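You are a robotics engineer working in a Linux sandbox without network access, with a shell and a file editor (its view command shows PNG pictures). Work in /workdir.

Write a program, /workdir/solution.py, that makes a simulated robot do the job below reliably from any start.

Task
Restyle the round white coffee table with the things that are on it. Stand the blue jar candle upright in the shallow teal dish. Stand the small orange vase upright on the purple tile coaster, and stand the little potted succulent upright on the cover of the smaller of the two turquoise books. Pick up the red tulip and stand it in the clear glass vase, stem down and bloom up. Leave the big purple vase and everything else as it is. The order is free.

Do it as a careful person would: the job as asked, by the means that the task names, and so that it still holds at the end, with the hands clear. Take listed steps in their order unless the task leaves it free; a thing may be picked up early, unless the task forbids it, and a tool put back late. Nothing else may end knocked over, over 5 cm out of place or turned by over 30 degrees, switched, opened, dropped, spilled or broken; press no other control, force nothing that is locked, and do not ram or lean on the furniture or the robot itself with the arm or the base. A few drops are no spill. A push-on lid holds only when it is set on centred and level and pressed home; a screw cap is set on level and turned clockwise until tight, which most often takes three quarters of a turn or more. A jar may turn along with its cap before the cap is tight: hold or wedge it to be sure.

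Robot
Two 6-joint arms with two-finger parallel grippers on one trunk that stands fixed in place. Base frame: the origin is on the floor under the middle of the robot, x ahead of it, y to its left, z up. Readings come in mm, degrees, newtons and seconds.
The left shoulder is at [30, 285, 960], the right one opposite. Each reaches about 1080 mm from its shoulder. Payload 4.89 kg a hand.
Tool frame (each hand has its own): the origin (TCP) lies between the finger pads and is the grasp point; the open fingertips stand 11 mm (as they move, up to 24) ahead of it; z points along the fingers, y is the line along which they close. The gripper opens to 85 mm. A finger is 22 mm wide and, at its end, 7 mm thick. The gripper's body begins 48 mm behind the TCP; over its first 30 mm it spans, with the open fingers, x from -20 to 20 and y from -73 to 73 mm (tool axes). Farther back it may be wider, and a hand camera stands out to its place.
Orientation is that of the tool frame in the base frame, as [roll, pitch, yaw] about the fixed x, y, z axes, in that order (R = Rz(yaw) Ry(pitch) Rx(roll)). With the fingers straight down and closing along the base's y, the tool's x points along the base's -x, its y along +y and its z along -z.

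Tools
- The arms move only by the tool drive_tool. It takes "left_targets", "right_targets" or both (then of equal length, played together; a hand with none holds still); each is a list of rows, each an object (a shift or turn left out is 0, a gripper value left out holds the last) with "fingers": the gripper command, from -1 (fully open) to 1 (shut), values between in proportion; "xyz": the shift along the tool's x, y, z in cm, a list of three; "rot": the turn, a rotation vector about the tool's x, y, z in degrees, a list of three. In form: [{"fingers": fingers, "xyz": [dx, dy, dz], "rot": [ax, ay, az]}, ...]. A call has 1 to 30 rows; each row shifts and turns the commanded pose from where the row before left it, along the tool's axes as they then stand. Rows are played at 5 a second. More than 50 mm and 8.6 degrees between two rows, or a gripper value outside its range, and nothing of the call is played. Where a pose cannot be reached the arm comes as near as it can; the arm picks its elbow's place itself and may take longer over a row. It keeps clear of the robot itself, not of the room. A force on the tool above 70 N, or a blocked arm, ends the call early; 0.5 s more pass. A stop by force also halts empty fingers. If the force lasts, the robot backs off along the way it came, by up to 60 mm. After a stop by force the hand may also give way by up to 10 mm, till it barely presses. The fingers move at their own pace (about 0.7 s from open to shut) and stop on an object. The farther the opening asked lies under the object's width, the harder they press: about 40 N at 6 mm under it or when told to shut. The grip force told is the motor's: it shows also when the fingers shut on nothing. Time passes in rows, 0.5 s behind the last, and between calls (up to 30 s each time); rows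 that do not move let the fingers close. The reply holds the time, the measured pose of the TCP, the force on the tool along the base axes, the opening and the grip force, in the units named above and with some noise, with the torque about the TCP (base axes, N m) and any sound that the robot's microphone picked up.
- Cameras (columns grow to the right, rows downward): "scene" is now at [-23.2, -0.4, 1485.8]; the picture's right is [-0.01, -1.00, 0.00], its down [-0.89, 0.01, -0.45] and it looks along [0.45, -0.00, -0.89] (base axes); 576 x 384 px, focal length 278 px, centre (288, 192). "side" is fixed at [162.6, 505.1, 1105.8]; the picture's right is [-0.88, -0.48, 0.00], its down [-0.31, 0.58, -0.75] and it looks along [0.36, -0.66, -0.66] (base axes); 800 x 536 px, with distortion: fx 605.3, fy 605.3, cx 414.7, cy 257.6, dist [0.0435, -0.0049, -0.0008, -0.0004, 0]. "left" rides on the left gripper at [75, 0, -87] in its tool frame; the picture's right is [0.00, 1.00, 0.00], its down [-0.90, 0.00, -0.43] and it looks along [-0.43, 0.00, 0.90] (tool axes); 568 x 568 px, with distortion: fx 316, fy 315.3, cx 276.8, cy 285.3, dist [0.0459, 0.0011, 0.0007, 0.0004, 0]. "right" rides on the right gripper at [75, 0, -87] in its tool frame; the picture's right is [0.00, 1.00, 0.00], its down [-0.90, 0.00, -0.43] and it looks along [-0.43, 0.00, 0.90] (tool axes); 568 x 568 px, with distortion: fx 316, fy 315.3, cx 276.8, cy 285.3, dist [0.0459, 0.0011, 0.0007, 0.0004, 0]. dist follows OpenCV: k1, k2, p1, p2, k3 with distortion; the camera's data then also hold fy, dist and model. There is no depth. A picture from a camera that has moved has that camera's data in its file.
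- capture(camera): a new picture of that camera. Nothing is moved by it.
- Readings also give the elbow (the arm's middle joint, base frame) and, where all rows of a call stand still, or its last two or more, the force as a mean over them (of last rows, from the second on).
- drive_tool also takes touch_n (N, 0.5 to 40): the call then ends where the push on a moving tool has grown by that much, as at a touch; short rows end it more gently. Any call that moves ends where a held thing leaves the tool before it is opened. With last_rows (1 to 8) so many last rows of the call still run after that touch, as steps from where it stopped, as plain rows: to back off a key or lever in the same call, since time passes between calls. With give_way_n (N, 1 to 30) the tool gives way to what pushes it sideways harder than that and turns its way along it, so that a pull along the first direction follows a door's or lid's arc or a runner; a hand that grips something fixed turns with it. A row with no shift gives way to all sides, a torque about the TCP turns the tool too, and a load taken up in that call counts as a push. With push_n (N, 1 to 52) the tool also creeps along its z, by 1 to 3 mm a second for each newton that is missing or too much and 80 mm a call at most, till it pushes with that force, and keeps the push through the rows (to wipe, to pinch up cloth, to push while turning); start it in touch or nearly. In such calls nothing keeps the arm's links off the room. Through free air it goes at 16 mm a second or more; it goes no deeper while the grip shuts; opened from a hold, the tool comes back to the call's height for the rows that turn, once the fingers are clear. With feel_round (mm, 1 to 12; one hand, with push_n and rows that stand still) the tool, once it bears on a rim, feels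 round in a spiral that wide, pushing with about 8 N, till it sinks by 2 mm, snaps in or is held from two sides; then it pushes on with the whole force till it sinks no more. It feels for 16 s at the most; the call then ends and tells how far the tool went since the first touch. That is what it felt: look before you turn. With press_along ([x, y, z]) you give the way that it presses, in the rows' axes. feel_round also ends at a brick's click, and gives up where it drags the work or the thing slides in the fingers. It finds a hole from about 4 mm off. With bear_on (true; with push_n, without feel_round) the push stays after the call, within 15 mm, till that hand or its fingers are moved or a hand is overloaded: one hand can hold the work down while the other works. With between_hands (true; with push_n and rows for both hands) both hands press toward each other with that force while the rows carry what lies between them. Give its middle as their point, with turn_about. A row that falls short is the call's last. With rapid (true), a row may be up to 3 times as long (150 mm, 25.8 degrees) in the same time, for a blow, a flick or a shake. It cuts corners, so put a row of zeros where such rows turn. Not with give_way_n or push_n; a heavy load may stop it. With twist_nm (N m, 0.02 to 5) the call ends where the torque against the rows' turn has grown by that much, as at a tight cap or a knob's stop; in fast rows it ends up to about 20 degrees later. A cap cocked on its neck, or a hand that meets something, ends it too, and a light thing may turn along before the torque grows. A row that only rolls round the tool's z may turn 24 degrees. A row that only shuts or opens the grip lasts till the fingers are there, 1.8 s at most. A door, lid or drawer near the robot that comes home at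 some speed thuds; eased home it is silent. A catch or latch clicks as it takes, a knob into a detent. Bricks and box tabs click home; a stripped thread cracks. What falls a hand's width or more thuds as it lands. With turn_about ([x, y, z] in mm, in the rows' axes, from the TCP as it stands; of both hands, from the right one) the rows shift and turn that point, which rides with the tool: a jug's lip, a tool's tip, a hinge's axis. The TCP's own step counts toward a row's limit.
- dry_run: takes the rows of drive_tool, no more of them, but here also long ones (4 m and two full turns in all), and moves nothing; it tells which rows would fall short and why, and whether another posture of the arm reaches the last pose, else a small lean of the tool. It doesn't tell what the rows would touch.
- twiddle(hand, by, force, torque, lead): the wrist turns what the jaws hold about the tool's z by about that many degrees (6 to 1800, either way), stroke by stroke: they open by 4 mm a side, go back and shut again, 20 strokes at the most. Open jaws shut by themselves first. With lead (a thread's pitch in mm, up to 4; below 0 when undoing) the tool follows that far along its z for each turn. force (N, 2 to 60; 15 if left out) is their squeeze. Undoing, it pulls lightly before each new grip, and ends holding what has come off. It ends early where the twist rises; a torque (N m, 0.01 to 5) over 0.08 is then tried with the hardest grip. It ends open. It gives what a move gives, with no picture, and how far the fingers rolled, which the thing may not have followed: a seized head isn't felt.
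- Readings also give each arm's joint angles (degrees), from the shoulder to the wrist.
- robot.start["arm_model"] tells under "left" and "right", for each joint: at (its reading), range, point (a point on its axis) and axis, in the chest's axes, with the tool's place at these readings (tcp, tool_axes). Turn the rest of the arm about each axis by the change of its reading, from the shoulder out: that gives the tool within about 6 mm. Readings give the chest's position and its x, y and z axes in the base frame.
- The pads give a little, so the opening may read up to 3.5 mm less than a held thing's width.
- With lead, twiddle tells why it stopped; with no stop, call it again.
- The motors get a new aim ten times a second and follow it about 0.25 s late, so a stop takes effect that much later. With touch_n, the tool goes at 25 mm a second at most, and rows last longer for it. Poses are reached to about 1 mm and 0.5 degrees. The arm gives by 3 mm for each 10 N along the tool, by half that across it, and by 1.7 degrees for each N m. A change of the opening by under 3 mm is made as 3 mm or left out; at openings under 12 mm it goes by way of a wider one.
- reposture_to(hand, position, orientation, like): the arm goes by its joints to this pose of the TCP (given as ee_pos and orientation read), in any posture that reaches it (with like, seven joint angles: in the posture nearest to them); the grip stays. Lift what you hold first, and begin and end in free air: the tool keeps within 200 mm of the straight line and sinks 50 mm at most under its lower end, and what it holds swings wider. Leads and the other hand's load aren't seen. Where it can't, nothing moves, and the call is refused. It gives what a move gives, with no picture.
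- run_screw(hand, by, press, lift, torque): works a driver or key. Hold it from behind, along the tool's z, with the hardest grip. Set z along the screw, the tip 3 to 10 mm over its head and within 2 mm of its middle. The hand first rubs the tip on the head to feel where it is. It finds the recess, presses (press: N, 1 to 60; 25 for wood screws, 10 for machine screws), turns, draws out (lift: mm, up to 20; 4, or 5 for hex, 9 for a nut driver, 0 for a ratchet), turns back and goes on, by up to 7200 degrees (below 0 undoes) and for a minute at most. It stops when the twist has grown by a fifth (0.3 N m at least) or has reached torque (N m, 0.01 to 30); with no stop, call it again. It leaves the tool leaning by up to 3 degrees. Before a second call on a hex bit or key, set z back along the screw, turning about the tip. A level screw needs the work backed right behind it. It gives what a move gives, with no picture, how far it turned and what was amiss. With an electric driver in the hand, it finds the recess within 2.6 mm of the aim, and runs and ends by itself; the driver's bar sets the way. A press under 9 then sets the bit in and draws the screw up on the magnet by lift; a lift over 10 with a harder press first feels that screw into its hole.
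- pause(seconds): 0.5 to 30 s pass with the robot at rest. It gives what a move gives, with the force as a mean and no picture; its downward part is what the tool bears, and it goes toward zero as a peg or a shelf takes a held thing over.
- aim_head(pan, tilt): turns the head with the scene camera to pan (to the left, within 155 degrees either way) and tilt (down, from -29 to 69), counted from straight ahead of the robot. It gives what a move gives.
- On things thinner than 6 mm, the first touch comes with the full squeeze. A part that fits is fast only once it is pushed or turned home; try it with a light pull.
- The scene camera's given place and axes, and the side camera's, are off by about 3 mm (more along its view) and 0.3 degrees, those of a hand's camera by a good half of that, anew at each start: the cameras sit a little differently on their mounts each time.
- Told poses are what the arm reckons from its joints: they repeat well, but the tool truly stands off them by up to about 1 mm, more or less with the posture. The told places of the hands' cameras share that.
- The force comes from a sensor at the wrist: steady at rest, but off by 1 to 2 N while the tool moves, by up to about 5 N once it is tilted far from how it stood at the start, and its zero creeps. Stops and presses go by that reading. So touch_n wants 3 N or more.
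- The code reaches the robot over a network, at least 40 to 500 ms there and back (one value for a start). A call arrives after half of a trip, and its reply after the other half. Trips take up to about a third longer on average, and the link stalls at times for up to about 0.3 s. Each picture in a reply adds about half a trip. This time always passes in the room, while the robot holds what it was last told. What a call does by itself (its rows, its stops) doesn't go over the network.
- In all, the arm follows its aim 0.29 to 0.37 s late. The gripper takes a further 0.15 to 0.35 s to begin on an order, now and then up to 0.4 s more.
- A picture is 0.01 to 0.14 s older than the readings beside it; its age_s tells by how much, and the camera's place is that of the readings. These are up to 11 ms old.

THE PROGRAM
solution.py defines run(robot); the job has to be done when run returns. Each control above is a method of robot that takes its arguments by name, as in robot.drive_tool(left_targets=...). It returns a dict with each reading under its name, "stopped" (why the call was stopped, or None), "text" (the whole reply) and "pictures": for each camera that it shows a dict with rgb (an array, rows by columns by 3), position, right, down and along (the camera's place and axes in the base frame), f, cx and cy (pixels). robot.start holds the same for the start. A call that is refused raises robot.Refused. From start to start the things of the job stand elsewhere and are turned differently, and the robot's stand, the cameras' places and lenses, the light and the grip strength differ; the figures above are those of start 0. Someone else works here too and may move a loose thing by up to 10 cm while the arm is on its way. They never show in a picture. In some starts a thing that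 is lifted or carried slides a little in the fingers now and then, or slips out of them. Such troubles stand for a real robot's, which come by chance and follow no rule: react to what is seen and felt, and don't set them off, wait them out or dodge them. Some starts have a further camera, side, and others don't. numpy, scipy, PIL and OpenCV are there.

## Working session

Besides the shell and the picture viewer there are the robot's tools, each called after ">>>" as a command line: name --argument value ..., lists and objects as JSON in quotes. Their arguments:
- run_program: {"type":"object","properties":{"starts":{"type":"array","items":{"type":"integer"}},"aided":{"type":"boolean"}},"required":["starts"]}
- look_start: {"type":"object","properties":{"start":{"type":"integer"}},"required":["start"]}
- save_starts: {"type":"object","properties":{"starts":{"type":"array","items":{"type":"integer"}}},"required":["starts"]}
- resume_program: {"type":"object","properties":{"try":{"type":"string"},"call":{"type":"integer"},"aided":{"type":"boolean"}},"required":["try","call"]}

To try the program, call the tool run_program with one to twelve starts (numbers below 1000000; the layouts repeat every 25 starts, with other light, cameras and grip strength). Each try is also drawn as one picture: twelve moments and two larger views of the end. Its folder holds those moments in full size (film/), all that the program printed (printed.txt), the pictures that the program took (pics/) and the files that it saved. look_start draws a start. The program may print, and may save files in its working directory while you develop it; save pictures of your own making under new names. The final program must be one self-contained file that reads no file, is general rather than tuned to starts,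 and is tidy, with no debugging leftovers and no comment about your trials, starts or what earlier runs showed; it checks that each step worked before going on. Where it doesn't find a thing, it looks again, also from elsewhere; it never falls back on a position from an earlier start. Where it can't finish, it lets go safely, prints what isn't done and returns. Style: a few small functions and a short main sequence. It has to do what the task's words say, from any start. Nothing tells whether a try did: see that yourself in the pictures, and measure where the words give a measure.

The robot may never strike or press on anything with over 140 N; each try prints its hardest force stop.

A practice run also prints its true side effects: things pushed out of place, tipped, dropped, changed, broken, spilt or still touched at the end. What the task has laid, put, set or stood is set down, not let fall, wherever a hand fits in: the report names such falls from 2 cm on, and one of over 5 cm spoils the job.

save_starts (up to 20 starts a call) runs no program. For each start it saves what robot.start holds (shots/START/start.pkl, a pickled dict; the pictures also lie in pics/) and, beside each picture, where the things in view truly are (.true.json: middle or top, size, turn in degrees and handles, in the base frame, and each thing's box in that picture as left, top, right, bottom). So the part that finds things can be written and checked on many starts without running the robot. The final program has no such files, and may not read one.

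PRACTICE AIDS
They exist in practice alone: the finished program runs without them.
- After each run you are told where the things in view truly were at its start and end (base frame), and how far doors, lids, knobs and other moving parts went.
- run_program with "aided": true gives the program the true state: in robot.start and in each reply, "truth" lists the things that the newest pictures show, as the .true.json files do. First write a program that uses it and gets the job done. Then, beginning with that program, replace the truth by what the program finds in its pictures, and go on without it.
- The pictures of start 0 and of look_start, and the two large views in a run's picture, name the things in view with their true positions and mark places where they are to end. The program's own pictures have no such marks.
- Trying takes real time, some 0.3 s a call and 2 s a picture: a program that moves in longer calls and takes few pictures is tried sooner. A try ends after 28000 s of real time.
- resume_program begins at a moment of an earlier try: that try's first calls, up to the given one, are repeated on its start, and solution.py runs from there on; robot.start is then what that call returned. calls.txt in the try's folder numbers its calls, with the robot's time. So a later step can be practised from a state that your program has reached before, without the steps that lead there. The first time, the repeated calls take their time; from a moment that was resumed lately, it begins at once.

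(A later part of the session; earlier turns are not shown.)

```bash
cd /workdir && cat src/45_scene.py src/50_task.py
```

```text
# ---------------------------------------------------------------- the things on the table

# For each thing, carriers first: half its height, and the fit that shows that it is there.
THINGS = {
    'table': (0, 0.25), 'purple vase': (138, 0.25), 'big book': (17, 0.25), 'book': (9, 0.42),
    'dish': (15.5, 0.25), 'coaster': (6, 0.22), 'glass': (110, 0.17), 'orange vase': (48, 0.32),
    'candle': (42.5, 0.35), 'succulent': (52.5, 0.3), 'tulip': (178, 0.3),
}
BOOKS = {'big book': (147.5, 112.5), 'book': (125, 90)}
# How far over its middle a thing carries another, and how far inside its edge that one must stand.
SEATS = {'table': (0, 0), 'big book': (17, 42), 'book': (9, 42), 'coaster': (6, 32),
         'dish': (-9.5, 56), 'glass': (-98, 0)}
# A thing on its side: its tilts, and the height of its middle.
LYING = {'orange vase': ([-58, -88, -115], 44), 'candle': ([-65, -88], 37),
         'succulent': ([-79, -95], 44), 'tulip': ([-87, 87], 19)}
# The sofa and the chair, from the table's middle: (x, y, half length, half width, height).
FURNITURE = [(400, 900, 1000, 495, 430), (-545, 900, 85, 505, 620), (400, 1100, 900, 440, 720),
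             (-300, -1100, 400, 400, 680)]
POTS = ('orange vase', 'candle', 'succulent')
CARRIERS = {'book': ['big book'], **dict.fromkeys(POTS, ['big book', 'book', 'coaster', 'dish'])}
GOALS = {'orange vase': 'coaster', 'candle': 'dish', 'succulent': 'book', 'tulip': 'glass'}


def foot_of(name):
    """The point on which a thing stands, in its own frame."""
    return np.array([STEM[0][0] * (name == 'tulip'), 0, -THINGS[name][0]])


def upright(pose):
    return axis_of(pose)[2] > 0.9


def freedom(name, lying):
    """The ways in which a thing's pose can differ; a tipped pot may lean on something."""
    tipped = lying and name in POTS
    return np.diag([1, 1, 0.7 * tipped, 1.2 * tipped, 0, 0.75 * (lying or name in BOOKS)])


class Scene:
    """Where the things are, as far as the pictures have shown."""

    def __init__(self):
        self.at, self.missing, self.lifted, self.seated = {}, [], set(), set()

    def shape(self, name):
        """Blocks that cover the thing."""
        pose, middle = self.at[name], THINGS.get(name, [0])[0]
        if name == 'table':
            seats = [block(pose[:2] + (x, y), 0, top, half=half) for x, y, *half, top in FURNITURE]
            return [block(pose, 0, TABLE_Z, TABLE_RADIUS)] + seats
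        if name == 'bloom':
            glass = self.at['glass']
            return [block(glass, pose[2] - 140, pose[2] + 35, 20 + length(pose[:2] - glass[:2]))]
        if name in BOOKS:
            return [block(pose, TABLE_Z, pose[2] + middle, 0, BOOKS[name], pose[5])]
        if not upright(pose) or name == 'tulip':
            foot, top = placed(np.array([foot_of(name), middle * UP]), pose)
            yaw = np.degrees(np.arctan2(top[1] - foot[1], top[0] - foot[0]))
            height = pose[2] + LYING[name][1]
            return [block((foot + top) / 2, TABLE_Z, height, 42, (middle - 35, 0), yaw)]
        blocks = [block(pose, pose[2] - middle + low, pose[2] - middle + high, radius)
                  for low, high, radius in STACKS[name]]
        if name == 'purple vase':
            blocks.append(block(pose[:2] + [3, 22], 700, 950, 40, (40, 140)))
        return blocks

    def obstacles(self, hand, without=None):
        """Blocks for all the things, the robot's trunk and the other hand at its rest."""
        blocks = [block((40, 0), 760, 800, half=(125, 600)), block((0, 0), 0, 800, 100),
                  block((410, -455 * SIDE[hand]), 820, 1400, 160)]
        return blocks + [part for name in self.at if name != without for part in self.shape(name)]

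    def inside(self, name, spots):
        """How far each spot lies inside the thing's edge, seen from above."""
        return -distance(spots[..., :3], [self.shape(name)[0][:6] + [-1e4, 1e4]])

    def floor(self, name, spots):
        """The height of what would carry the thing at each spot."""
        height = np.full(spots.shape[:-1], TABLE_Z)
        for base in CARRIERS.get(name, ()):
            if base in self.at:
                height = np.where(self.inside(base, spots) > 0, self.seat(base)[2], height)
        return height

    def fit(self, name, views, centre, radius, lying):
        """The thing's best pose around that centre, standing or lying, and how well it fits."""
        height, turns, step = THINGS[name][0], [(0, 0, 0)], {'table': 20, 'glass': 5}.get(name, 8)
        if name in BOOKS:
            turns, step = [(0, 0, yaw) for yaw in range(0, 180, 6)], 9
        elif lying:
            (tilts, height), yaws = LYING[name], range(0, 360, 20 if name in POTS else 8)
            turns, step = [(tilt, 0, yaw) for tilt in tilts for yaw in yaws], 11
        guesses = grid(centre, radius, step, height, turns)
        guesses[:, 2] += self.floor(name, guesses)
        return search(views, name, guesses, step / 2 * freedom(name, lying))

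    def find(self, name, views, anywhere=False):
        """Look for the thing at and near its last place, or anywhere; tells whether it is seen.

        It counts as moved or tipped only if that fits the pictures clearly better.
        """
        last, best, score = self.at.get(name), None, THINGS[name][1]
        regions = [(self.at['table'], TABLE_RADIUS - 25)] if anywhere and 'table' in self.at else []
        stances = [name == 'tulip'] + [True] * (name in POTS)
        if name == 'table':
            regions = [((700, 0), 450)]
        elif name == 'book' and 'big book' in self.at:
            regions = [(self.at['big book'], 110)]
        if last is not None:
            views = [view.behind(self.in_front(name, view)) for view in views]
            regions.insert(0, (last, 125))
            stances = stances if anywhere else [not upright(last)]
        if last is not None and name not in self.lifted:
            pose, fit = refine(views, name, last, 2 * freedom(name, not upright(last)))
            if fit + 0.05 > score:
                best, score = pose, fit + 0.05
        for centre, radius in regions:
            for lying in stances:
                pose, fit = self.fit(name, views, centre, radius, lying)
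                tipped = lying and name in POTS
                if fit - 0.04 * tipped > score and not (tipped and upright(pose)):
                    best, score = pose, fit - 0.04 * tipped
            if best is not None and (name not in POTS or upright(best) and score > 0.42):
                break
        if best is not None:
            self.at[name] = best
            self.lifted.discard(name)
        return best is not None

    def in_front(self, name, view):
        """Convex shapes that cover the things between the camera and that thing."""
        shapes, reach = [], length(self.at[name][:3] - view.eye) + 20
        speck = cuboid([-7, 7], [-7, 7], [-7, 7])
        for other in {*GOALS, 'purple vase'} & set(self.at) - {name}:
            if length(self.at[other][:3] - view.eye) < reach:
                for kind, _, _, points in MODELS[other]:
                    points = placed(points, self.at[other])
                    shapes += list(points[:, None] + speck) if kind == 'dots' else [points]
        return shapes

    def find_bloom(self, views):
        """Tell whether the tulip's bloom stands over the glass, as high as its stem is long."""
        self.at.pop('bloom', None)
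        if 'glass' in self.at:
            heights = TABLE_Z + np.array([310, 325, 340])
            guesses = np.vstack([grid(self.at['glass'], 130, 10, z) for z in heights])
            pose, score = search(views, 'bloom', guesses, np.diag([5, 5, 5, 8, 8, 0]))
            if score > 0.3 and 295 < pose[2] - TABLE_Z < 360:
                self.at['bloom'] = pose
                self.at.pop('tulip', None)
        return 'bloom' in self.at

    def seat(self, name):
        """The middle of the face on which the thing carries another."""
        return self.at[name][:3] + SEATS[name][0] * UP

    def stands_on(self, name, base):
        """Whether the thing stands upright on that base, well inside its edge."""
        foot = placed(foot_of(name)[None], self.at[name])[0]
        return (upright(self.at[name]) and self.inside(base, foot) > SEATS[base][1]
                and abs(foot[2] - self.seat(base)[2]) < THINGS[name][0] / 5)

    def ready_for(self, name):
        """Whether the thing and its goal are in sight, and the tall things' places are known."""
        return (not {name, GOALS[name]} & set(self.missing)
                and {'table', 'purple vase', 'glass'} <= set(self.at))

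    def done(self, name):
        """Whether the thing is seen in its place; a pot that only fell there is not yet seated."""
        if name in self.missing or GOALS[name] in self.missing:
            return False
        if name == 'tulip':
            return 'bloom' in self.at
        return name in self.seated and self.stands_on(name, GOALS[name])


# ---------------------------------------------------------------- the job

# Grips on a standing thing: (merit, pitch, how far short of its axis, height over its foot).
GRIPS = {
    'orange vase': [(8, 45, 2, 46), (6, 35, 3, 47), (4, -35, -3, 47), (6, -45, -2, 46),
                    (-6, 20, 1, 50)],
    'candle': [(3, 0, 0, 55), (4, 15, 0, 55), (4, 30, 0, 56), (-15, 45, 0, 61), (0, -15, 0, 55),
               (0, -30, 0, 56), (-18, -45, 0, 61)],
    'succulent': [(8, 45, 0, 55), (5, 53, 0, 53), (5, 35, 0, 57), (0, 20, 0, 60), (-3, 0, 0, 60),
                  (3, -35, 0, 57), (6, -45, 0, 55), (6, -60, 0, 50)],
    'tulip': [(4, 55, 6, 276), (0, 45, 6, 276), (0, 65, 6, 276), (-8, 75, 6, 276)],
}
# A pot that has tipped over can also be taken at pitches of 60, 75, ... 120, at these heights.
STEEP = {'orange vase': (44, 43, 43, 43, 43), 'candle': (61, 58, 58, 40, 28),
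         'succulent': (50, 52, 55, 45, 33)}
# The jaws' opening on the way in, and the least and most that they read when they hold the thing.
JAWS = {'orange vase': (85, 79, 86), 'candle': (85, 70, 79), 'succulent': (85, 78, 86),
        'tulip': (24, 2, 14)}
# Stations on the way to a grip: (back along the fingers, up).
APPROACH = [(90, 60), (90, 0), (45, 0), (0, 0)]
# Places from which the left hand sees the table; the first is where it rests.
LOOKOUTS = [(450, 400, 900, -55, 27), (420, 170, 960, -20, 20), (540, 520, 900, -80, 27)]
# How often a thing is tried before the others have their turn, and how often in all.
IN_A_ROW, TRIES = 3, 6
COMPASS = np.arange(-180.0, 180, 5)


def lookout(hand, index=0):
    return np.array(LOOKOUTS[index], float) * [1, SIDE[hand], 1, SIDE[hand], 1]


def attempt(step, *arguments):
    try:
        step(*arguments)
    except Trouble as trouble:
        print('Trouble:', trouble)


def survey(arms, scene):
    """Find all the things, and look from elsewhere too while one is missing."""
    def seek(names):
        return [name for name in names if not (name == 'tulip' and scene.find_bloom(views))
                and not scene.find(name, views, anywhere=True)]

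    views = arms.look('scene', *SIDE)
    scene.missing = seek(THINGS)
    for hand, index in [(hand, index) for index in (1, 2) for hand in SIDE]:
        if scene.missing:
            attempt(rest, arms, scene)
            attempt(travel, arms, scene, hand, lookout(hand, index))
            views += arms.look(hand)
            scene.missing = seek(scene.missing)
    attempt(rest, arms, scene)


def travel(arms, scene, hand, pose):
    """Bring an empty hand to the pose, round all that is in the way."""
    if length(arms.pose(hand) - pose) > 3:
        stop = arms.follow(hand, find_path(hand, arms.pose(hand), pose, scene.obstacles(hand)))
        if stop:
            raise Trouble(stop)


def rest(arms, scene, hands=SIDE):
    """Bring these hands to their rests and open them."""
    for hand in hands:
        travel(arms, scene, hand, lookout(hand))
        if arms.width(hand) < 80:
            arms.set_jaws(hand, 85)


def grips(name, pose):
    """The grips by which the thing can be taken in that pose."""
    steep = zip(range(60, 121, 15), () if upright(pose) else STEEP.get(name, ()))
    more = [(-pitch / 3, way * pitch, 0, height) for pitch, height in steep for way in (-1, 1)]
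    return GRIPS[name] + more


def stance(pose, grip):
    """The headings at which level jaws close across a thing's axis, and its lean toward them."""
    (x, y, z), way = axis_of(pose), np.copysign(1, grip[1])
    if z > 0.98:
        return COMPASS, 0.0
    return np.degrees([np.arctan2(way * y, way * x)]), way * np.degrees(np.arccos(z))


def grip_poses(name, middle, grip, yaws, lean):
    """The tool poses that hold a thing with that grip, one for each of the headings."""
    _, pitch, short, height = grip
    ahead, cos, sin = heading(yaws), np.cos(np.radians(lean)), np.sin(np.radians(lean))
    along, across = cos * UP + sin * ahead, cos * ahead - sin * UP
    points = middle + (height - THINGS[name][0]) * along - short * across
    return np.column_stack([points, yaws, np.full(len(yaws), pitch - lean)])


def hover(name, pose):
    """The pose over a goal from which a load can sink straight into it."""
    return shifted(pose, up=255 if name == 'tulip' else 60)


def glance(name, pose):
    """The same, tilted where that is needed for the hand camera to see the goal."""
    return hover(name, pose) - [0, 0, 0, 0, 30 * (name == 'tulip')]


class Transfer:
    """One attempt to bring one thing to its goal."""

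    def __init__(self, arms, scene, name, tries):
        self.arms, self.scene, self.name, self.tries = arms, scene, name, tries
        # Later tries choose their grip more at random and make do with less room.
        self.rng, self.whim, self.room = np.random.default_rng(tries), 4.0 * tries, -1.5 * tries
        self.hand = self.grip = self.pick = self.goal = self.offset = self.place = None
        # The load's place and turn in the tool frame, and whether the jaws have been shut at all.
        self.hold, self.gripped = None, False

    def spot(self, offset):
        """The place for the thing's foot, that far off the goal's middle."""
        return self.scene.seat(self.goal) + offset

    def choose(self):
        """Choose a way to the goal or, if no hand has one, to a free place on the table near it."""
        self.goal, offsets = GOALS[self.name], [(0, 0, 0)]
        if self.goal == 'book':
            offsets += [(x, y, 0) for x, y in ((-15, 0), (-30, 0), (-25, -20), (-25, 20))]
        offsets = self.free(np.array(offsets, float), 38)
        ways = list(self.ways(offsets, np.zeros(3)))
        if len(offsets) and not ways and self.name in POTS:
            wish, self.goal = self.spot(0) - self.scene.at['table'][:3], 'table'
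            offsets = self.free(grid((0, 0), TABLE_RADIUS - 110, 50, 0)[:, :3], 50)
            ways = (list(self.ways(offsets, wish))
                    or list(self.ways(offsets, (-120, 120, 0), lying=True)))
        if not ways:
            raise Trouble('there is no room to take it or to set it down')
        best = max(ways, key=lambda way: way[0])
        self.hand, self.grip, self.offset, self.pick, self.place = best[1:]

    def free(self, offsets, room):
        """Those spots on the goal that have so much room around them."""
        others = [part for other in self.scene.at if other not in (self.name, self.goal)
                  for part in self.scene.shape(other)]
        level = self.spot(0)[2] + 5
        others = [part[:6] + [0, 1e4] for part in others if part[6] - 100 < level < part[7]]
        return offsets[distance(self.spot(offsets), others) > room]

    def ways(self, offsets, wish, lying=False):
        """For each hand, grip and spot, the two headings that leave most room at both ends."""
        name, start = self.name, self.scene.at[self.name]
        for hand, grip in itertools.product(SIDE, grips(name, start)):
            yaws, lean = stance(start, grip)
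            picks = unwound(hand, grip_poses(name, start[:3], grip, yaws, lean))
            before = self.gap(hand, [shifted(picks, *at) for at in APPROACH + [(0, 40)]])[:, None]
            for offset in offsets if before.max() > self.room else []:
                end = self.spot(offset) + (LYING[name][1] if lying else THINGS[name][0]) * UP
                places = unwound(hand, grip_poses(name, end, grip, COMPASS, lean * lying))
                # Where it is laid down there also has to be room for the grip that stands it up.
                visits = [places] + [places + [0, 0, 0, 0, np.copysign(45, lean) - grip[1]]] * lying
                stations = [shifted(poses, *at) for poses in visits for at in APPROACH]
                after = self.gap(hand, stations + [hover(name, places), glance(name, places)])
                least, turn = np.minimum(before, after), abs(picks[:, None, 3] - places[:, 3])
                merit = before + after + 2 * np.minimum(least, 15) - 0.03 * turn
                merit[least <= self.room] = -1e3
                i, j = np.unravel_index(merit.argmax(), merit.shape)
                if least[i, j] > self.room:
                    liking = (grip[0] - 0.4 * length(offset - wish) + self.whim * self.rng.normal()
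                              + 0.01 * SIDE[hand] * (start[1] + end[1]))
                    yield merit[i, j] + liking, hand, grip, offset, picks[i], places[j]

    def gap(self, hand, stations):
        """The least room that the arm has at these stations; more than 30 mm counts as 30."""
        blocks = self.scene.obstacles(hand, self.name)
        return np.minimum(clearance(hand, np.array(stations), blocks).min(0), 30)

    def close_in(self):
        """Bring the open jaws round the thing, steered by the hand camera; tells if they are."""
        arms, scene, hand, name = self.arms, self.scene, self.hand, self.name
        cameras = ['scene', *SIDE] if name in POTS and not upright(scene.at[name]) else [hand]
        for index, station in enumerate(APPROACH[:-1]):
            if not scene.find(name, arms.look(*cameras)):
                break
            yaws, lean = stance(scene.at[name], self.grip)
            yaw = self.pick[3] + min(wrap(yaws - self.pick[3]), key=abs)
            aim = grip_poses(name, scene.at[name][:3], self.grip, np.array([yaw]), lean)[0]
            if length(aim - self.pick) > (20 if index < 2 else 12):
                break
            self.pick, onward = aim, shifted(aim, *APPROACH[index + 1])
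            arms.follow(hand, [shifted(aim, *station), onward], 10 if index < 2 else 4, touch_n=5)
            if length(arms.pose(hand)[:3] - onward[:3]) > 5:
                break
        else:
            if match(arms.look(hand), name, scene.at[name][None], 3)[0] > 0.3:
                return True
        arms.follow(hand, [shifted(self.pick, *station) for station in APPROACH[index::-1]], 12)
        return False

    def take(self):
        """Go to the thing, wherever it is by now, and shut the jaws on it."""
        arms, scene, name = self.arms, self.scene, self.name
        opening, least, most = JAWS[name]
        for _ in range(3):
            self.choose()
            rest(arms, scene, set(SIDE) - {self.hand})
            travel(arms, scene, self.hand, shifted(self.pick, *APPROACH[0]))
            arms.set_jaws(self.hand, opening)
            if self.close_in():
                break
            if not scene.find(name, arms.look('scene', *SIDE), anywhere=True):
                raise Trouble('it is not to be seen')
        else:
            raise Trouble('the jaws could not be brought round it')
        self.gripped = True
        scene.seated.discard(name)
        arms.set_jaws(self.hand, 0)
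        if not least < arms.width(self.hand) < most:
            raise Trouble('the jaws did not close on it as they should')
        self.note_hold(scene.at[name])
        self.hold[0][1] = 0

    def note_hold(self, pose):
        """Remember that the thing is in the jaws, in that pose."""
        position, turn = self.arms.frame(self.hand)
        self.hold = turn.inv().apply(pose[:3] - position), turn.inv().as_matrix() @ turn_of(pose)
        self.scene.at[self.name] = pose
        self.scene.lifted.add(self.name)

    def held_pose(self, twist=(0, 0, 0)):
        """The pose of the load if it sits as last seen, but for a twist about the tool's axes."""
        position, turn = self.arms.frame(self.hand)
        turn = turn * Rotation.from_rotvec(twist, degrees=True)
        angles = Rotation.from_matrix(turn.as_matrix() @ self.hold[1]).as_euler('xyz', degrees=True)
        return np.r_[position + turn.apply(self.hold[0]), angles]

    def check_hold(self, views):
        """See how the thing now sits in the jaws; tells how far it has slid."""
        expected = self.held_pose()
        if self.name == 'tulip':
            guesses = np.array([self.held_pose([0, swing, 0]) for swing in range(-30, 31, 2)])
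            twists = [0, 1, 0], 4 * self.hold[1][:, 2]
            steps = [wrap(self.held_pose(twist) - expected) for twist in twists]
        else:
            sink, ahead = np.r_[-UP, 0, 0, 0], np.r_[heading(self.arms.pose(self.hand)[3]), 0, 0, 0]
            guesses = expected + np.outer(np.arange(-4, 44, 4), sink)
            steps = [3 * sink, 0.7 * ahead]
        pose, score = search(views, self.name, guesses, np.array(steps))
        slide = length(pose[:3] - expected[:3])
        unmoved = match(views, self.name, expected[None], 0.7)[0]
        slid = score > max(unmoved + 0.03 + 0.0025 * slide, 0.25)
        self.note_hold(pose if slid else expected)
        return slide if slid else 0.0

    def move(self, path, step, **options):
        """Move with the load; tells whether a touch ended the move."""
        stop = self.arms.follow(self.hand, path, step, **options)
        if stop:
            self.arms.pause(1)
        if self.arms.width(self.hand) < 0.6 * JAWS[self.name][1]:
            self.note_hold(self.held_pose())
            self.hold = None
            raise Trouble('it slipped out of the jaws')
        if stop and not options:
            raise Trouble(stop)
        return bool(stop)

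    def carry(self, pose):
        """Bring the load to the pose, low over the table and round all that is in the way."""
        middle, turn = self.hold
        spots, radius = np.outer([30 - THINGS[self.name][0], 10], UP), 42
        if self.name == 'tulip':
            spots, radius = np.vstack([strand(STEM, 7), 155 * UP]), 22
        balls = FINGER_BALLS + [(*(middle + turn @ spot), radius) for spot in spots]
        blocks = self.scene.obstacles(self.hand, self.name)
        self.move(find_path(self.hand, self.arms.pose(self.hand), pose, blocks, balls, True), 25)

    def standing(self, spot, yaw):
        """The tool pose in which the load stands upright on that spot."""
        middle, turn = self.hold
        pose = np.array([0, 0, 0, yaw, np.degrees(np.arctan2(-turn[0, 2], -turn[2, 2]))])
        pose[:3] = spot - (middle + turn @ (foot_of(self.name) * [0.5, 1, 1])) @ tool_axes(pose)
        return pose

    def lower(self, pose):
        """Sink toward the pose until the load is felt to rest on something."""
        return (self.move([shifted(pose, up=12)], 5, touch_n=5)
                or self.move([shifted(pose, up=-12)], 1.5, touch_n=3.5))

    def look_at_goal(self):
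        """Look at the load and at its goal; tells whether the goal is seen."""
        views = self.arms.look('scene', *SIDE)
        self.check_hold(views)
        return self.scene.find(self.goal, views)

    def deliver(self):
        """Carry the load over its goal, wherever that is by now, and set it down there."""
        name = self.name
        for _ in range(4):
            pose = self.standing(self.spot(self.offset), self.place[3])
            if self.gap(self.hand, [pose]) < self.room - 8:
                raise Trouble('there is no room for the hand at the %s' % self.goal)
            self.carry(glance(name, pose))
            if not self.look_at_goal() and not self.tries:
                raise Trouble('the %s is not to be seen' % self.goal)
            aim = self.standing(self.spot(self.offset), self.place[3])
            if length(aim[:2] - pose[:2]) > 25:
                continue
            self.move([hover(name, aim)], 15)
            touched = self.lower(aim)
            self.look_at_goal()
            if touched and self.scene.stands_on(name, self.goal):
                self.scene.seated.add(name)
                self.hold = None
                return
            self.move([hover(name, aim)], 15)
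        raise Trouble('it did not come to rest on the %s' % self.goal)

    def set_down(self, pose):
        """Set the load down by touch, with the tool at about that pose."""
        if length(self.arms.pose(self.hand) - pose) > 50:
            self.carry(shifted(pose, up=50))
        self.move([shifted(pose, up=-40)], 1.5, touch_n=3.5)
        self.note_hold(self.held_pose())
        self.hold = None

    def withdraw(self):
        """Open the hand and draw it back as far as there is room."""
        self.arms.set_jaws(self.hand, 85)
        here = self.arms.pose(self.hand)
        for back, up in APPROACH[-2::-1]:
            if self.gap(self.hand, [shifted(here, back, up)]) < self.room - 3:
                break
            if self.arms.follow(self.hand, [shifted(here, back, up)], 6 if back < 50 else 20):
                break

    def perform(self):
        """Take the thing, lift it, see that it still sits well, and set it down."""
        self.take()
        self.move([shifted(self.arms.pose(self.hand), up=40)], 10)
        if self.check_hold(self.arms.look('scene', *SIDE)) > (18 if self.name in POTS else 45):
            raise Trouble('it has slid too far in the jaws')
        if self.goal == 'table':
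            self.set_down(self.place)
        else:
            self.deliver()

    def finish(self):
        """Let go safely, whatever has happened, and bring the hands to their rests."""
        if self.hold:
            try:
                self.set_down(self.pick)
            except Trouble:
                if self.hold:
                    here = self.arms.pose(self.hand)
                    self.arms.follow(self.hand, [shifted(here, up=TABLE_Z - here[2])], 3, touch_n=4)
        if self.gripped:
            self.withdraw()
        rest(self.arms, self.scene)


def run(robot):
    arms, scene, tries = Arms(robot), Scene(), dict.fromkeys(GOALS, 0)
    for hand in SIDE:
        arms.follow(hand, [lookout(hand)])
    while True:
        survey(arms, scene)
        undone = [name for name in GOALS if not scene.done(name)]
        name = min(undone, key=lambda name: tries[name] // IN_A_ROW, default=None)
        if name is None or tries[name] >= TRIES:
            break
        if scene.ready_for(name):
            transfer = Transfer(arms, scene, name, tries[name])
            print('Taking the', name)
            attempt(transfer.perform)
            attempt(transfer.finish)
        tries[name] += 1
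    print('Not done: ' + ', '.join(undone) if undone else 'All four things stand in their places.')
```

View /workdir/runs/028_start125/film.png

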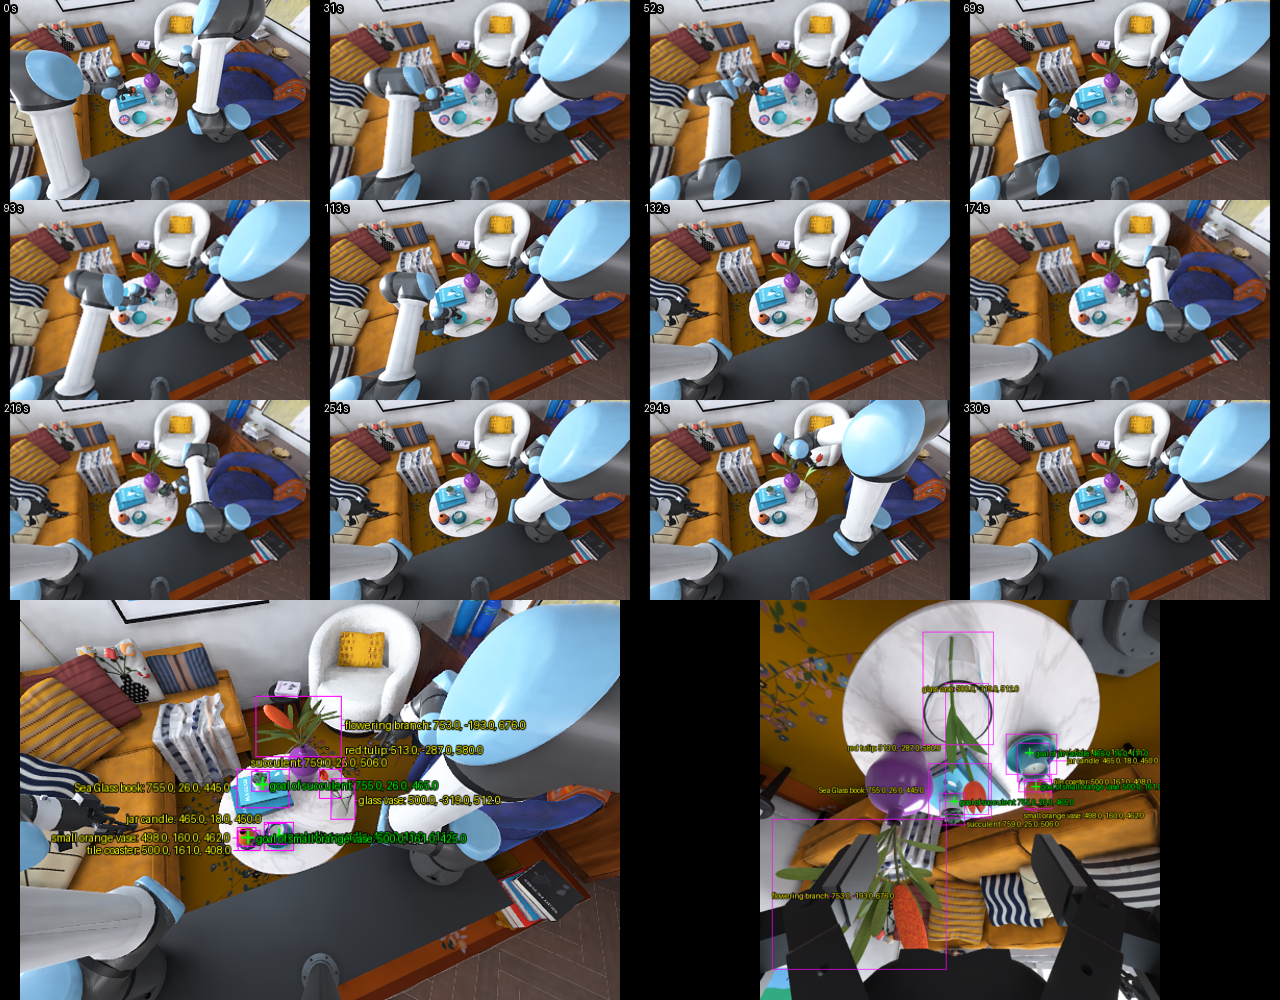

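```bash
cd /workdir && ls runs/028_start126 | head -20; cat runs/028_start126/log.txt | cut -c1-220 | grep -n -i -E "succ|Trouble|hold" | head -70; cat sm.py
```

```text
001_scene.pkl
002_left.pkl
003_right.pkl
003_scene_at.pk
004_left.pkl
005_left.pkl
006_left.pkl
007_left.pkl
008_scene.pkl
009_left.pkl
010_right.pkl
011_scene.pkl
012_left.pkl
013_right.pkl
014_scene.pkl
015_left.pkl
016_right.pkl
017_scene.pkl
018_left.pkl
019_right.pkl
16:    hold orange vase [8, 9, 10] slid 2.62 [912.4  43.7 538.9   0.    0.    0. ] 0.55 err [-0.6 -1.3 -3.1] tilt 0
18:    hold orange vase [11, 12, 13] slid 2.83 [657.8 200.5 520.8  -0.1   0.  -35. ] 0.56 err [ 0.8 -0.5 -3.2] tilt 1
23:    hold orange vase [14, 15, 16] slid 0.00 [661.2 198.7 458.5  -0.1   0.1 -34.9] 0.49 err [ 0.2 -1.3 -3.5] tilt 1
42:    hold candle [24, 25, 26] slid 2.83 [ 673.3 -106.   482.2    0.     0.    -0. ] 0.59 err [ 1.3 -2.  -1.8] tilt 0
44:    hold candle [27, 28, 29] slid 0.00 [626.6  55.  511.3   0.    0.2  -0. ] 0.54 err [ 0.6 -1.  -1.7] tilt 0
49:    hold candle [30, 31, 32] slid 0.00 [626.6  56.7 448.4   0.    0.2  -0. ] 0.37 err [ 0.6 -1.3 -2.6] tilt 0
58:CHOOSE succulent table right (8, 45, 0, 55) [  20.1 -220.6    0. ] [ 793.3 -317.9  457.    90.    45. ] [ 814.2 -250.7  457.    80.    45. ]
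62:    fit succulent [36] [ 792.1 -319.5  454.5    0.     0.     0. ] 0.42 err [0.1 0.5 0.5] tilt 0  
64:    fit succulent [37] [ 792.6 -323.7  454.5    0.     0.     0. ] 0.49 err [ 0.6 -3.7  0.5] tilt 0  
66:    fit succulent [38] [ 791.8 -325.7  454.5    0.     0.     0. ] 0.43 err [-0.2 -5.7  0.5] tilt 0  
70:    hold succulent [40, 41, 42] slid 4.32 [ 791.9 -320.9  494.3   -0.1    0.1   -0. ] 0.60 err [-0.1 -1.9  0.3] tilt 0
80:CHOOSE succulent book right (5, 53, 0, 53) [-25. -20.   0.] [ 813.7 -243.3  455.    75.    53. ] [884.8  45.2 507.   10.   53. ]
83:    fit succulent [46] [ 816.1 -243.7  454.5    0.     0.     0. ] 0.46 err [0.1 1.3 0.5] tilt 0  
85:    fit succulent [47] [ 814.2 -248.7  454.5    0.     0.     0. ] 0.58 err [-1.8 -3.7  0.5] tilt 0  
87:    fit succulent [48] [ 814.6 -248.   454.5    0.     0.     0. ] 0.52 err [-1.4 -3.   0.5] tilt 0  
91:    hold succulent [50, 51, 52] slid 38.66 [ 815.9 -244.3  455.6   -0.1   -0.    -0.2] 0.53 err [ 0.9  1.7 -2.4] tilt 0
92:PRINT Trouble: it has slid too far in the jaws
101:CHOOSE succulent book right (5, 53, 0, 53) [-25. -20.   0.] [ 812.7 -244.6  455.    75.    53. ] [884.8  45.3 507.   10.   53. ]
104:    fit succulent [56] [ 815.6 -245.8  454.5    0.     0.     0. ] 0.46 err [0.6 0.2 0.5] tilt 0  
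106:    fit succulent [57] [ 813.4 -250.7  454.5    0.     0.     0. ] 0.58 err [-1.6 -4.7  0.5] tilt 0  
108:    fit succulent [58] [ 814.2 -249.   454.5    0.     0.     0. ] 0.53 err [-0.8 -3.   0.5] tilt 0  
112:    hold succulent [60, 61, 62] slid 41.18 [ 815.  -247.1  453.1    0.2    0.4   -0.1] 0.45 err [ 0.   2.9 -2.9] tilt 3
113:PRINT Trouble: it has slid too far in the jaws
133:    hold tulip [70, 71, 72] slid 7.61 [531.  -61.6 453.7 -82.7  -1.6 172.4] 0.43 err [ 3.1 -0.2 -7. ] tilt 8
135:    hold tulip [73, 74, 75] slid 0.00 [ 684.3 -232.9  857.1  -29.9   -0.6  173.6] 0.45 err [ 2.4 -6.6 -3.8] tilt 54
140:    hold tulip [76, 77, 78] slid 0.00 [ 681.4 -284.1  592.2    0.     0.2  173.7] 0.40 err [ 2.4 -6.9 -0.8] tilt 84
149:    fit succulent [79, 80, 81] [ 809.9 -246.2  454.5    0.     0.     0. ] 0.49 err [-8.1  4.8  0.5] tilt 0 BIG  
151:CHOOSE succulent book right (5, 53, 0, 53) [-30.   0.   0.] [ 809.9 -246.2  455.   100.    53. ] [883.3  68.9 507.    5.   53. ]
154:    fit succulent [82] [ 818.5 -250.1  454.5    0.     0.     0. ] 0.38 err [0.5 0.9 0.5] tilt 0  
156:    fit succulent [83] [ 819.5 -255.1  454.5    0.     0.     0. ] 0.55 err [ 1.5 -4.1  0.5] tilt 0  
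158:    fit succulent [84] [ 818.5 -253.6  454.5    0.     0.     0. ] 0.51 err [ 0.5 -2.6  0.5] tilt 0  
162:    hold succulent [86, 87, 88] slid 4.80 [ 817.7 -248.5  494.1    0.2   -0.5   -0. ] 0.46 err [-0.3  1.5  0.1] tilt 1
164:    hold succulent [89, 90, 91] slid 1.70 [880.9  69.7 563.6  -0.2   0.  -95.3] 0.41 err [ 0.9  0.7 -0.4] tilt 2
169:    hold succulent [92, 93, 94] slid 0.00 [880.3  65.4 507.    0.2  -0.1 -95.3] 0.40 err [ 1.3  0.4 -1. ] tilt 2
178:SURVEY t 425.90 pic 97 cpu 10 missing [] done ['orange vase', 'candle', 'succulent', 'tulip'] [ 694.1 -349.2  723.1   32.7   -1.6    0. ]
import sys,re,glob
for d in sys.argv[1:]:
  for d in sorted(glob.glob('runs/'+d)):
    print('==',d); o=[]
    for l in open(d+'/log.txt').read().split('\n'):
        if l.startswith('CHOOSE'):
            m=re.match(r'CHOOSE (.*?) (\w+) (left|right) \(\S+ (\S+),',l); o.append('[%s>%s %s%s]'%(m[1][:4],m[2][:4],m[3][0],m[4]))
        elif l.startswith('PRINT'): o.append('!'+l[6:60])
        elif l.startswith('SURVEY'):
            m=re.search(r'pic (\d+).*missing (\[.*?\])',l); o.append('S%s%s'%(m[1],'' if m[2]=='[]' else m[2]))
        elif 'SOUND' in l: o.append(l.strip()[6:50])
        elif l.startswith('END') : o.append(l)
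        elif l.startswith('Traceback'): o.append('CRASH')
        elif 'hold' in l:
            m=re.search(r'hold (.*?) \[(\d+).*slid (\S+) \[.*?\] (\S+) err (\[.*?\])',l)
            e=[float(x) for x in m[5][1:-1].split()]; n=sum(x*x for x in e)**.5
            if (float(m[3])>(6 if m[1]!='tulip' else 25)) or n>(7 if m[1]!='tulip' else 18) or float(m[4])<.3: o.append('hold%s:slid%.0f,s%.2f,e%.0f'%(m[2],float(m[3]),float(m[4]),n))
        elif ' fit ' in l and 'err' in l:
            m=re.search(r'fit (.*?) \[(\d+).*?\] \[.*?\] (\S+) err (\[.*?\])',l); e=[float(x) for x in m[4][1:-1].split()]; n=sum(x*x for x in e)**.5
            if n>12 or (m[1]=='glass' and float(m[3])<.19) or 'NOTF' in l or 'LYING' in l: o.append('fit%s:%s,s%s,e%.0f%s'%(m[2],m[1][:6],m[3],n,'NOT'*('NOTF' in l)+'LYING'*('LYING' in l)))
        elif 'STOP' in l and 'changed by as much' not in l: o.append(l.split()[0]+l[l.index('STOP')+4:][-45:])
    print(' '.join(o))
```

```bash
cd /workdir && sed -n 56,170p runs/028_start126/log.txt | cut -c1-230
```

```text
    fit big book [33, 34, 35] [871.4  84.  419.    0.    0.   91.6] 0.44 err [-10.6  -1.    0. ] tilt 0 BIG  
SURVEY t 127.70 pic 35 cpu 9 missing [] done ['orange vase', 'candle'] 
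CHOOSE succulent table right (8, 45, 0, 55) [  20.1 -220.6    0. ] [ 793.3 -317.9  457.    90.    45. ] [ 814.2 -250.7  457.    80.    45. ]
PRINT WEDGE 123 15 G155
  #72 140.70 r [ 793.2 -383.4  580.3   90.2   45.1] F [0.3, 2.3, 2.9] w 85.20 
  #73 jaws 85 -> 85.20 0.10 [0.0, 1.8, 2.9]
    fit succulent [36] [ 792.1 -319.5  454.5    0.     0.     0. ] 0.42 err [0.1 0.5 0.5] tilt 0  
  #75 145.40 r [ 792.5 -383.4  520.7   90.    45. ] F [0.3, 2.3, 2.9] w 85.20 
    fit succulent [37] [ 792.6 -323.7  454.5    0.     0.     0. ] 0.49 err [ 0.6 -3.7  0.5] tilt 0  
  #77 148.50 r [ 792.5 -355.3  488.7   90.    44.8] F [0.4, 1.9, 3.0] w 85.20 
    fit succulent [38] [ 791.8 -325.7  454.5    0.     0.     0. ] 0.43 err [-0.2 -5.7  0.5] tilt 0  
  #79 152.30 r [ 791.7 -325.8  457.3   89.9   45. ] F [0.5, 2.4, 3.1] w 85.20 
  #81 jaws 0 -> 81.20 24.70 [0.7, 2.2, 2.9]
  #82 156.70 r [ 791.9 -325.6  496.9   90.    44.9] F [0.4, 2.4, -0.8] w 81.20 
    hold succulent [40, 41, 42] slid 4.32 [ 791.9 -320.9  494.3   -0.1    0.1   -0. ] 0.60 err [-0.1 -1.9  0.3] tilt 0
  #86 160.70 r [ 814.1 -251.1  508.    80.1   45.2] F [0.2, 1.6, 0.3] w 81.20 
  #88 169.50 r [ 814.7 -250.8  457.5   80.1   45.2] F [-0.4, 1.7, 1.2] w 81.20 STOP stopped in row 6 (right hand): the force on the tool changed by as much as 
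  #90 jaws 85 -> 85.20 0.00 [0.0, 2.0, 3.3]
  #91 175.20 r [ 808.6 -282.3  489.3   80.1   45.2] F [0.0, 2.2, 3.0] w 85.20 
  #92 176.80 r [ 803.9 -313.3  521.2   80.1   45.2] F [-0.2, 2.2, 3.2] w 85.20 
  #93 178.20 r [ 804.2 -313.5  581.4   80.1   45.2] F [0.4, 2.3, 3.1] w 85.20 
  #94 182.40 r [ 451.2 -398.3  901.    54.6   26.7] F [0.3, 1.1, 2.5] w 85.20 
    fit big book [43, 44, 45] [871.5  83.8 419.    0.    0.   91.7] 0.45 err [-10.5  -1.2   0. ] tilt 0 BIG  
SURVEY t 182.40 pic 45 cpu 10 missing [] done ['orange vase', 'candle'] 
CHOOSE succulent book right (5, 53, 0, 53) [-25. -20.   0.] [ 813.7 -243.3  455.    75.    53. ] [884.8  45.2 507.   10.   53. ]
  #98 197.20 r [ 794.7 -310.2  569.7   75.3   53. ] F [0.2, 2.1, 4.2] w 85.20 
  #99 jaws 85 -> 85.20 0.00 [0.2, 1.8, 4.3]
    fit succulent [46] [ 816.1 -243.7  454.5    0.     0.     0. ] 0.46 err [0.1 1.3 0.5] tilt 0  
  #101 202.10 r [ 797.5 -313.5  508.9   75.2   53.1] F [-0.1, 2.0, 4.2] w 85.20 
    fit succulent [47] [ 814.2 -248.7  454.5    0.     0.     0. ] 0.58 err [-1.8 -3.7  0.5] tilt 0  
  #103 205.40 r [ 804.3 -283.5  482.    74.7   53.1] F [0.2, 1.8, 3.7] w 85.20 
    fit succulent [48] [ 814.6 -248.   454.5    0.     0.     0. ] 0.52 err [-1.4 -3.   0.5] tilt 0  
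  #105 209.10 r [ 814.5 -248.   454.8   75.2   52.8] F [0.0, 1.8, 3.7] w 85.20 
  #107 jaws 0 -> 82.00 24.90 [0.1, 2.0, 4.0]
  #108 214.10 r [ 815.  -247.5  494.4   74.9   52.7] F [0.5, 2.0, 0.6] w 83.20 
    hold succulent [50, 51, 52] slid 38.66 [ 815.9 -244.3  455.6   -0.1   -0.    -0.2] 0.53 err [ 0.9  1.7 -2.4] tilt 0
PRINT Trouble: it has slid too far in the jaws
  #112 217.20 r [ 814.9 -247.3  491.2   74.9   52.6] F [-0.1, 2.2, 0.7] w 83.20 STOP stopped in row 5 (right hand): the force on the tool changed by as much as 
  #114 jaws 85 -> 85.20 0.10 [0.1, 2.0, 4.0]
  #115 223.10 r [ 805.9 -282.3  518.    74.9   52.8] F [-0.1, 2.1, 3.2] w 85.20 
  #116 224.60 r [ 796.2 -316.9  545.9   74.8   52.8] F [0.2, 1.8, 3.5] w 85.20 
  #117 226.00 r [ 795.6 -316.6  605.9   74.9   52.7] F [0.2, 2.1, 4.0] w 85.20 
  #118 230.30 r [ 451.4 -401.5  901.1   55.1   26.9] F [0.0, 0.8, 2.1] w 85.20 
    fit big book [53, 54, 55] [871.9  83.9 419.    0.    0.   91.8] 0.45 err [-10.1  -1.1   0. ] tilt 0 BIG  
SURVEY t 230.30 pic 55 cpu 9 missing [] done ['orange vase', 'candle'] 
CHOOSE succulent book right (5, 53, 0, 53) [-25. -20.   0.] [ 812.7 -244.6  455.    75.    53. ] [884.8  45.3 507.   10.   53. ]
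  #122 244.90 r [ 793.7 -312.5  568.2   75.2   53. ] F [-0.3, 1.6, 4.4] w 85.20 
  #123 jaws 85 -> 85.20 0.10 [-0.1, 1.8, 4.2]
    fit succulent [56] [ 815.6 -245.8  454.5    0.     0.     0. ] 0.46 err [0.6 0.2 0.5] tilt 0  
  #125 249.80 r [ 797.  -315.1  509.7   75.1   53.1] F [-0.2, 1.7, 4.1] w 85.20 
    fit succulent [57] [ 813.4 -250.7  454.5    0.     0.     0. ] 0.58 err [-1.6 -4.7  0.5] tilt 0  
  #127 253.10 r [ 803.8 -286.1  481.9   75.1   53.1] F [0.3, 2.0, 4.1] w 85.20 
    fit succulent [58] [ 814.2 -249.   454.5    0.     0.     0. ] 0.53 err [-0.8 -3.   0.5] tilt 0  
  #129 256.90 r [ 814.9 -248.7  454.4   75.    52.5] F [0.1, 1.7, 4.2] w 85.20 
  #131 jaws 0 -> 82.40 24.70 [0.3, 1.5, 4.0]
  #132 261.20 r [ 814.5 -249.   494.3   75.    52.6] F [0.7, 1.8, 1.8] w 82.40 
    hold succulent [60, 61, 62] slid 41.18 [ 815.  -247.1  453.1    0.2    0.4   -0.1] 0.45 err [ 0.   2.9 -2.9] tilt 3
PRINT Trouble: it has slid too far in the jaws
  #136 263.80 r [ 814.6 -249.4  495.3   75.    52.6] F [-0.2, 1.7, 1.9] w 81.20 STOP stopped in row 3 (right hand): the force on the tool changed by as much as 
  #138 jaws 85 -> 85.20 0.00 [1.4, 2.1, 4.2]
  #139 269.40 r [ 805.2 -283.7  522.4   75.    52.7] F [0.1, 2.2, 3.8] w 85.20 
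  #140 270.90 r [ 796.3 -318.5  549.9   74.8   52.7] F [-0.1, 2.1, 3.8] w 85.20 
  #141 272.50 r [ 796.7 -318.6  610.3   74.9   52.7] F [-0.3, 2.0, 3.8] w 85.20 
  #142 276.60 r [ 450.3 -401.4  899.9   54.9   27.3] F [-0.7, 0.8, 2.5] w 85.20 
    fit big book [63, 64, 65] [871.8  84.1 419.    0.    0.   91.7] 0.45 err [-10.2  -0.9   0. ] tilt 0 BIG  
SURVEY t 276.60 pic 65 cpu 10 missing [] done ['orange vase', 'candle'] 
CHOOSE tulip glass right (4, 55, 6, 276) [0. 0. 0.] [ 518.3 -163.   432.1  -97.2  -32. ] [ 662.2 -274.1  690.   -95.    55. ]
  #146 294.30 r [ 510.5 -211.2  567.8  -96.7  -31.7] F [0.2, 2.2, 2.7] w 85.20 
  #147 jaws 24 -> 24.40 0.00 [0.3, 1.6, 2.8]
    fit tulip [66] [530.4 -61.4 421.  -87.    0.  172.5] 0.56 err [1.5 0.1 0. ] tilt 7  
  #149 300.60 r [ 512.3 -205.3  508.7  -97.8  -32. ] F [0.5, 1.6, 3.2] w 24.40 
    fit tulip [67] [531.  -61.6 421.  -87.    0.  172.4] 0.55 err [ 2.1 -0.1  0. ] tilt 7  
  #151 304.00 r [ 514.7 -181.5  469.5  -97.8  -32. ] F [0.4, 1.9, 2.9] w 24.40 
    fit tulip [68] [530.9 -60.6 421.  -87.    0.  172.5] 0.60 err [2.  0.8 0. ] tilt 7  
  #153 308.00 r [ 518.1 -157.7  433.   -97.2  -32. ] F [0.1, 1.5, 2.7] w 24.40 
  #155 jaws 0 -> 6.80 24.30 [0.2, 1.5, 3.0]
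  #156 311.90 r [ 519.  -157.8  473.2  -97.3  -32.1] F [0.3, 1.7, 2.0] w 6.80 
    hold tulip [70, 71, 72] slid 7.61 [531.  -61.6 453.7 -82.7  -1.6 172.4] 0.43 err [ 3.1 -0.2 -7. ] tilt 8
  #160 319.40 r [ 680.7 -275.8  946.1  -95.2   20.7] F [-0.3, -0.8, -1.6] w 6.80 
    hold tulip [73, 74, 75] slid 0.00 [ 684.3 -232.9  857.1  -29.9   -0.6  173.6] 0.45 err [ 2.4 -6.6 -3.8] tilt 54
    fit glass [73, 74, 75] [ 660.8 -281.3  512.     0.     0.     0. ] 0.25 err [-1.2 -1.3  0. ] tilt 0  
  #164 323.70 r [ 682.2 -276.2  945.4  -94.9   50.7] F [-1.0, -2.7, -2.2] w 6.80 
  #166 335.20 r [ 682.7 -276.8  702.7  -95.    50.6] F [-1.2, -2.4, -1.3] w 6.80 
  #167 338.20 r [ 683.1 -277.   690.4  -94.9   50.6] F [-1.0, -2.3, -0.5] w 6.80 STOP stopped in row 11 (right hand): the force on the tool changed by as much as
    hold tulip [76, 77, 78] slid 0.00 [ 681.4 -284.1  592.2    0.     0.2  173.7] 0.40 err [ 2.4 -6.9 -0.8] tilt 84
    fit glass [76, 77, 78] [ 661.1 -281.4  512.     0.     0.     0. ] 0.25 err [-0.9 -1.4  0. ] tilt 0  
  #172 jaws 85 -> 85.20 0.00 [-0.8, -2.4, -1.5]
  #173 346.20 r [ 685.1 -243.1  718.8  -94.9   50.6] F [-0.9, -2.9, -1.5] w 85.20 
  #174 347.70 r [ 687.9 -207.1  748.3  -94.9   50.6] F [-1.0, -2.9, -1.4] w 85.20 
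  #175 349.10 r [ 688.7 -208.4  808.2  -94.9   50.5] F [-1.3, -2.5, -1.3] w 85.20 
  #176 354.30 r [ 450.7 -399.7  901.5   54.8   26.9] F [-0.5, 0.8, 2.4] w 85.20 
    fit big book [79, 80, 81] [872.5  84.3 419.    0.    0.   91.8] 0.45 err [-9.5 -0.7  0. ] tilt 0 BIG  
    fit glass [79, 80, 81] [ 661.6 -280.7  512.     0.     0.     0. ] 0.20 err [-0.4 -0.7  0. ] tilt 0  
    fit succulent [79, 80, 81] [ 809.9 -246.2  454.5    0.     0.     0. ] 0.49 err [-8.1  4.8  0.5] tilt 0 BIG  
SURVEY t 354.30 pic 81 cpu 10 missing [] done ['orange vase', 'candle', 'tulip'] [ 694.7 -349.2  722.2   32.7   -1.9    0. ]
CHOOSE succulent book right (5, 53, 0, 53) [-30.   0.   0.] [ 809.9 -246.2  455.   100.    53. ] [883.3  68.9 507.    5.   53. ]
  #180 370.50 r [ 821.8 -316.5  567.9  100.5   52.8] F [0.4, 2.7, 3.5] w 85.20 
  #181 jaws 85 -> 85.20 0.00 [0.3, 2.3, 3.3]
    fit succulent [82] [ 818.5 -250.1  454.5    0.     0.     0. ] 0.38 err [0.5 0.9 0.5] tilt 0  
  #183 375.70 r [ 831.  -321.3  508.7   99.8   52.9] F [0.7, 2.7, 3.7] w 85.20 
    fit succulent [83] [ 819.5 -255.1  454.5    0.     0.     0. ] 0.55 err [ 1.5 -4.1  0.5] tilt 0  
  #185 379.00 r [ 824.9 -289.9  482.9   99.8   53.3] F [0.6, 2.6, 3.6] w 85.20 
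    fit succulent [84] [ 818.5 -253.6  454.5    0.     0.     0. ] 0.51 err [ 0.5 -2.6  0.5] tilt 0  
  #187 382.80 r [ 819.5 -253.9  454.4  100.4   52.8] F [0.4, 2.8, 2.8] w 85.20 
  #189 jaws 0 -> 82.80 24.60 [1.1, 2.7, 3.1]
  #190 387.00 r [ 818.6 -253.7  494.5  100.3   52.9] F [0.2, 3.0, 0.2] w 82.80 
    hold succulent [86, 87, 88] slid 4.80 [ 817.7 -248.5  494.1    0.2   -0.5   -0. ] 0.46 err [-0.3  1.5  0.1] tilt 1
  #195 400.20 r [876.2  69.3 565.6   5.   52.6] F [-1.6, -1.4, 1.3] w 82.00 
    hold succulent [89, 90, 91] slid 1.70 [880.9  69.7 563.6  -0.2   0.  -95.3] 0.41 err [ 0.9  0.7 -0.4] tilt 2
    fit book [89, 90, 91] [910.4  65.1 445.    0.    0.   86.1] 0.59 err [-6.6  0.1  0. ] tilt 0  
  #199 403.90 r [876.3  65.  569.1   5.   52.8] F [-1.2, -1.2, 0.7] w 82.00 
  #200 406.70 r [876.3  64.7 520.7   5.   53. ] F [-1.4, -1.6, 1.5] w 82.00 
  #201 409.70 r [875.4  65.  508.8   5.   53. ] F [-0.9, -1.4, 2.4] w 82.00 STOP stopped in row 12 (right hand): the force on the tool changed by as much as
    hold succulent [92, 93, 94] slid 0.00 [880.3  65.4 507.    0.2  -0.1 -95.3] 0.40 err [ 1.3  0.4 -1. ] tilt 2
    fit book [92, 93, 94] [915.5  65.1 445.    0.    0.   86.9] 0.55 err [-1.5  0.1  0. ] tilt 0  
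```

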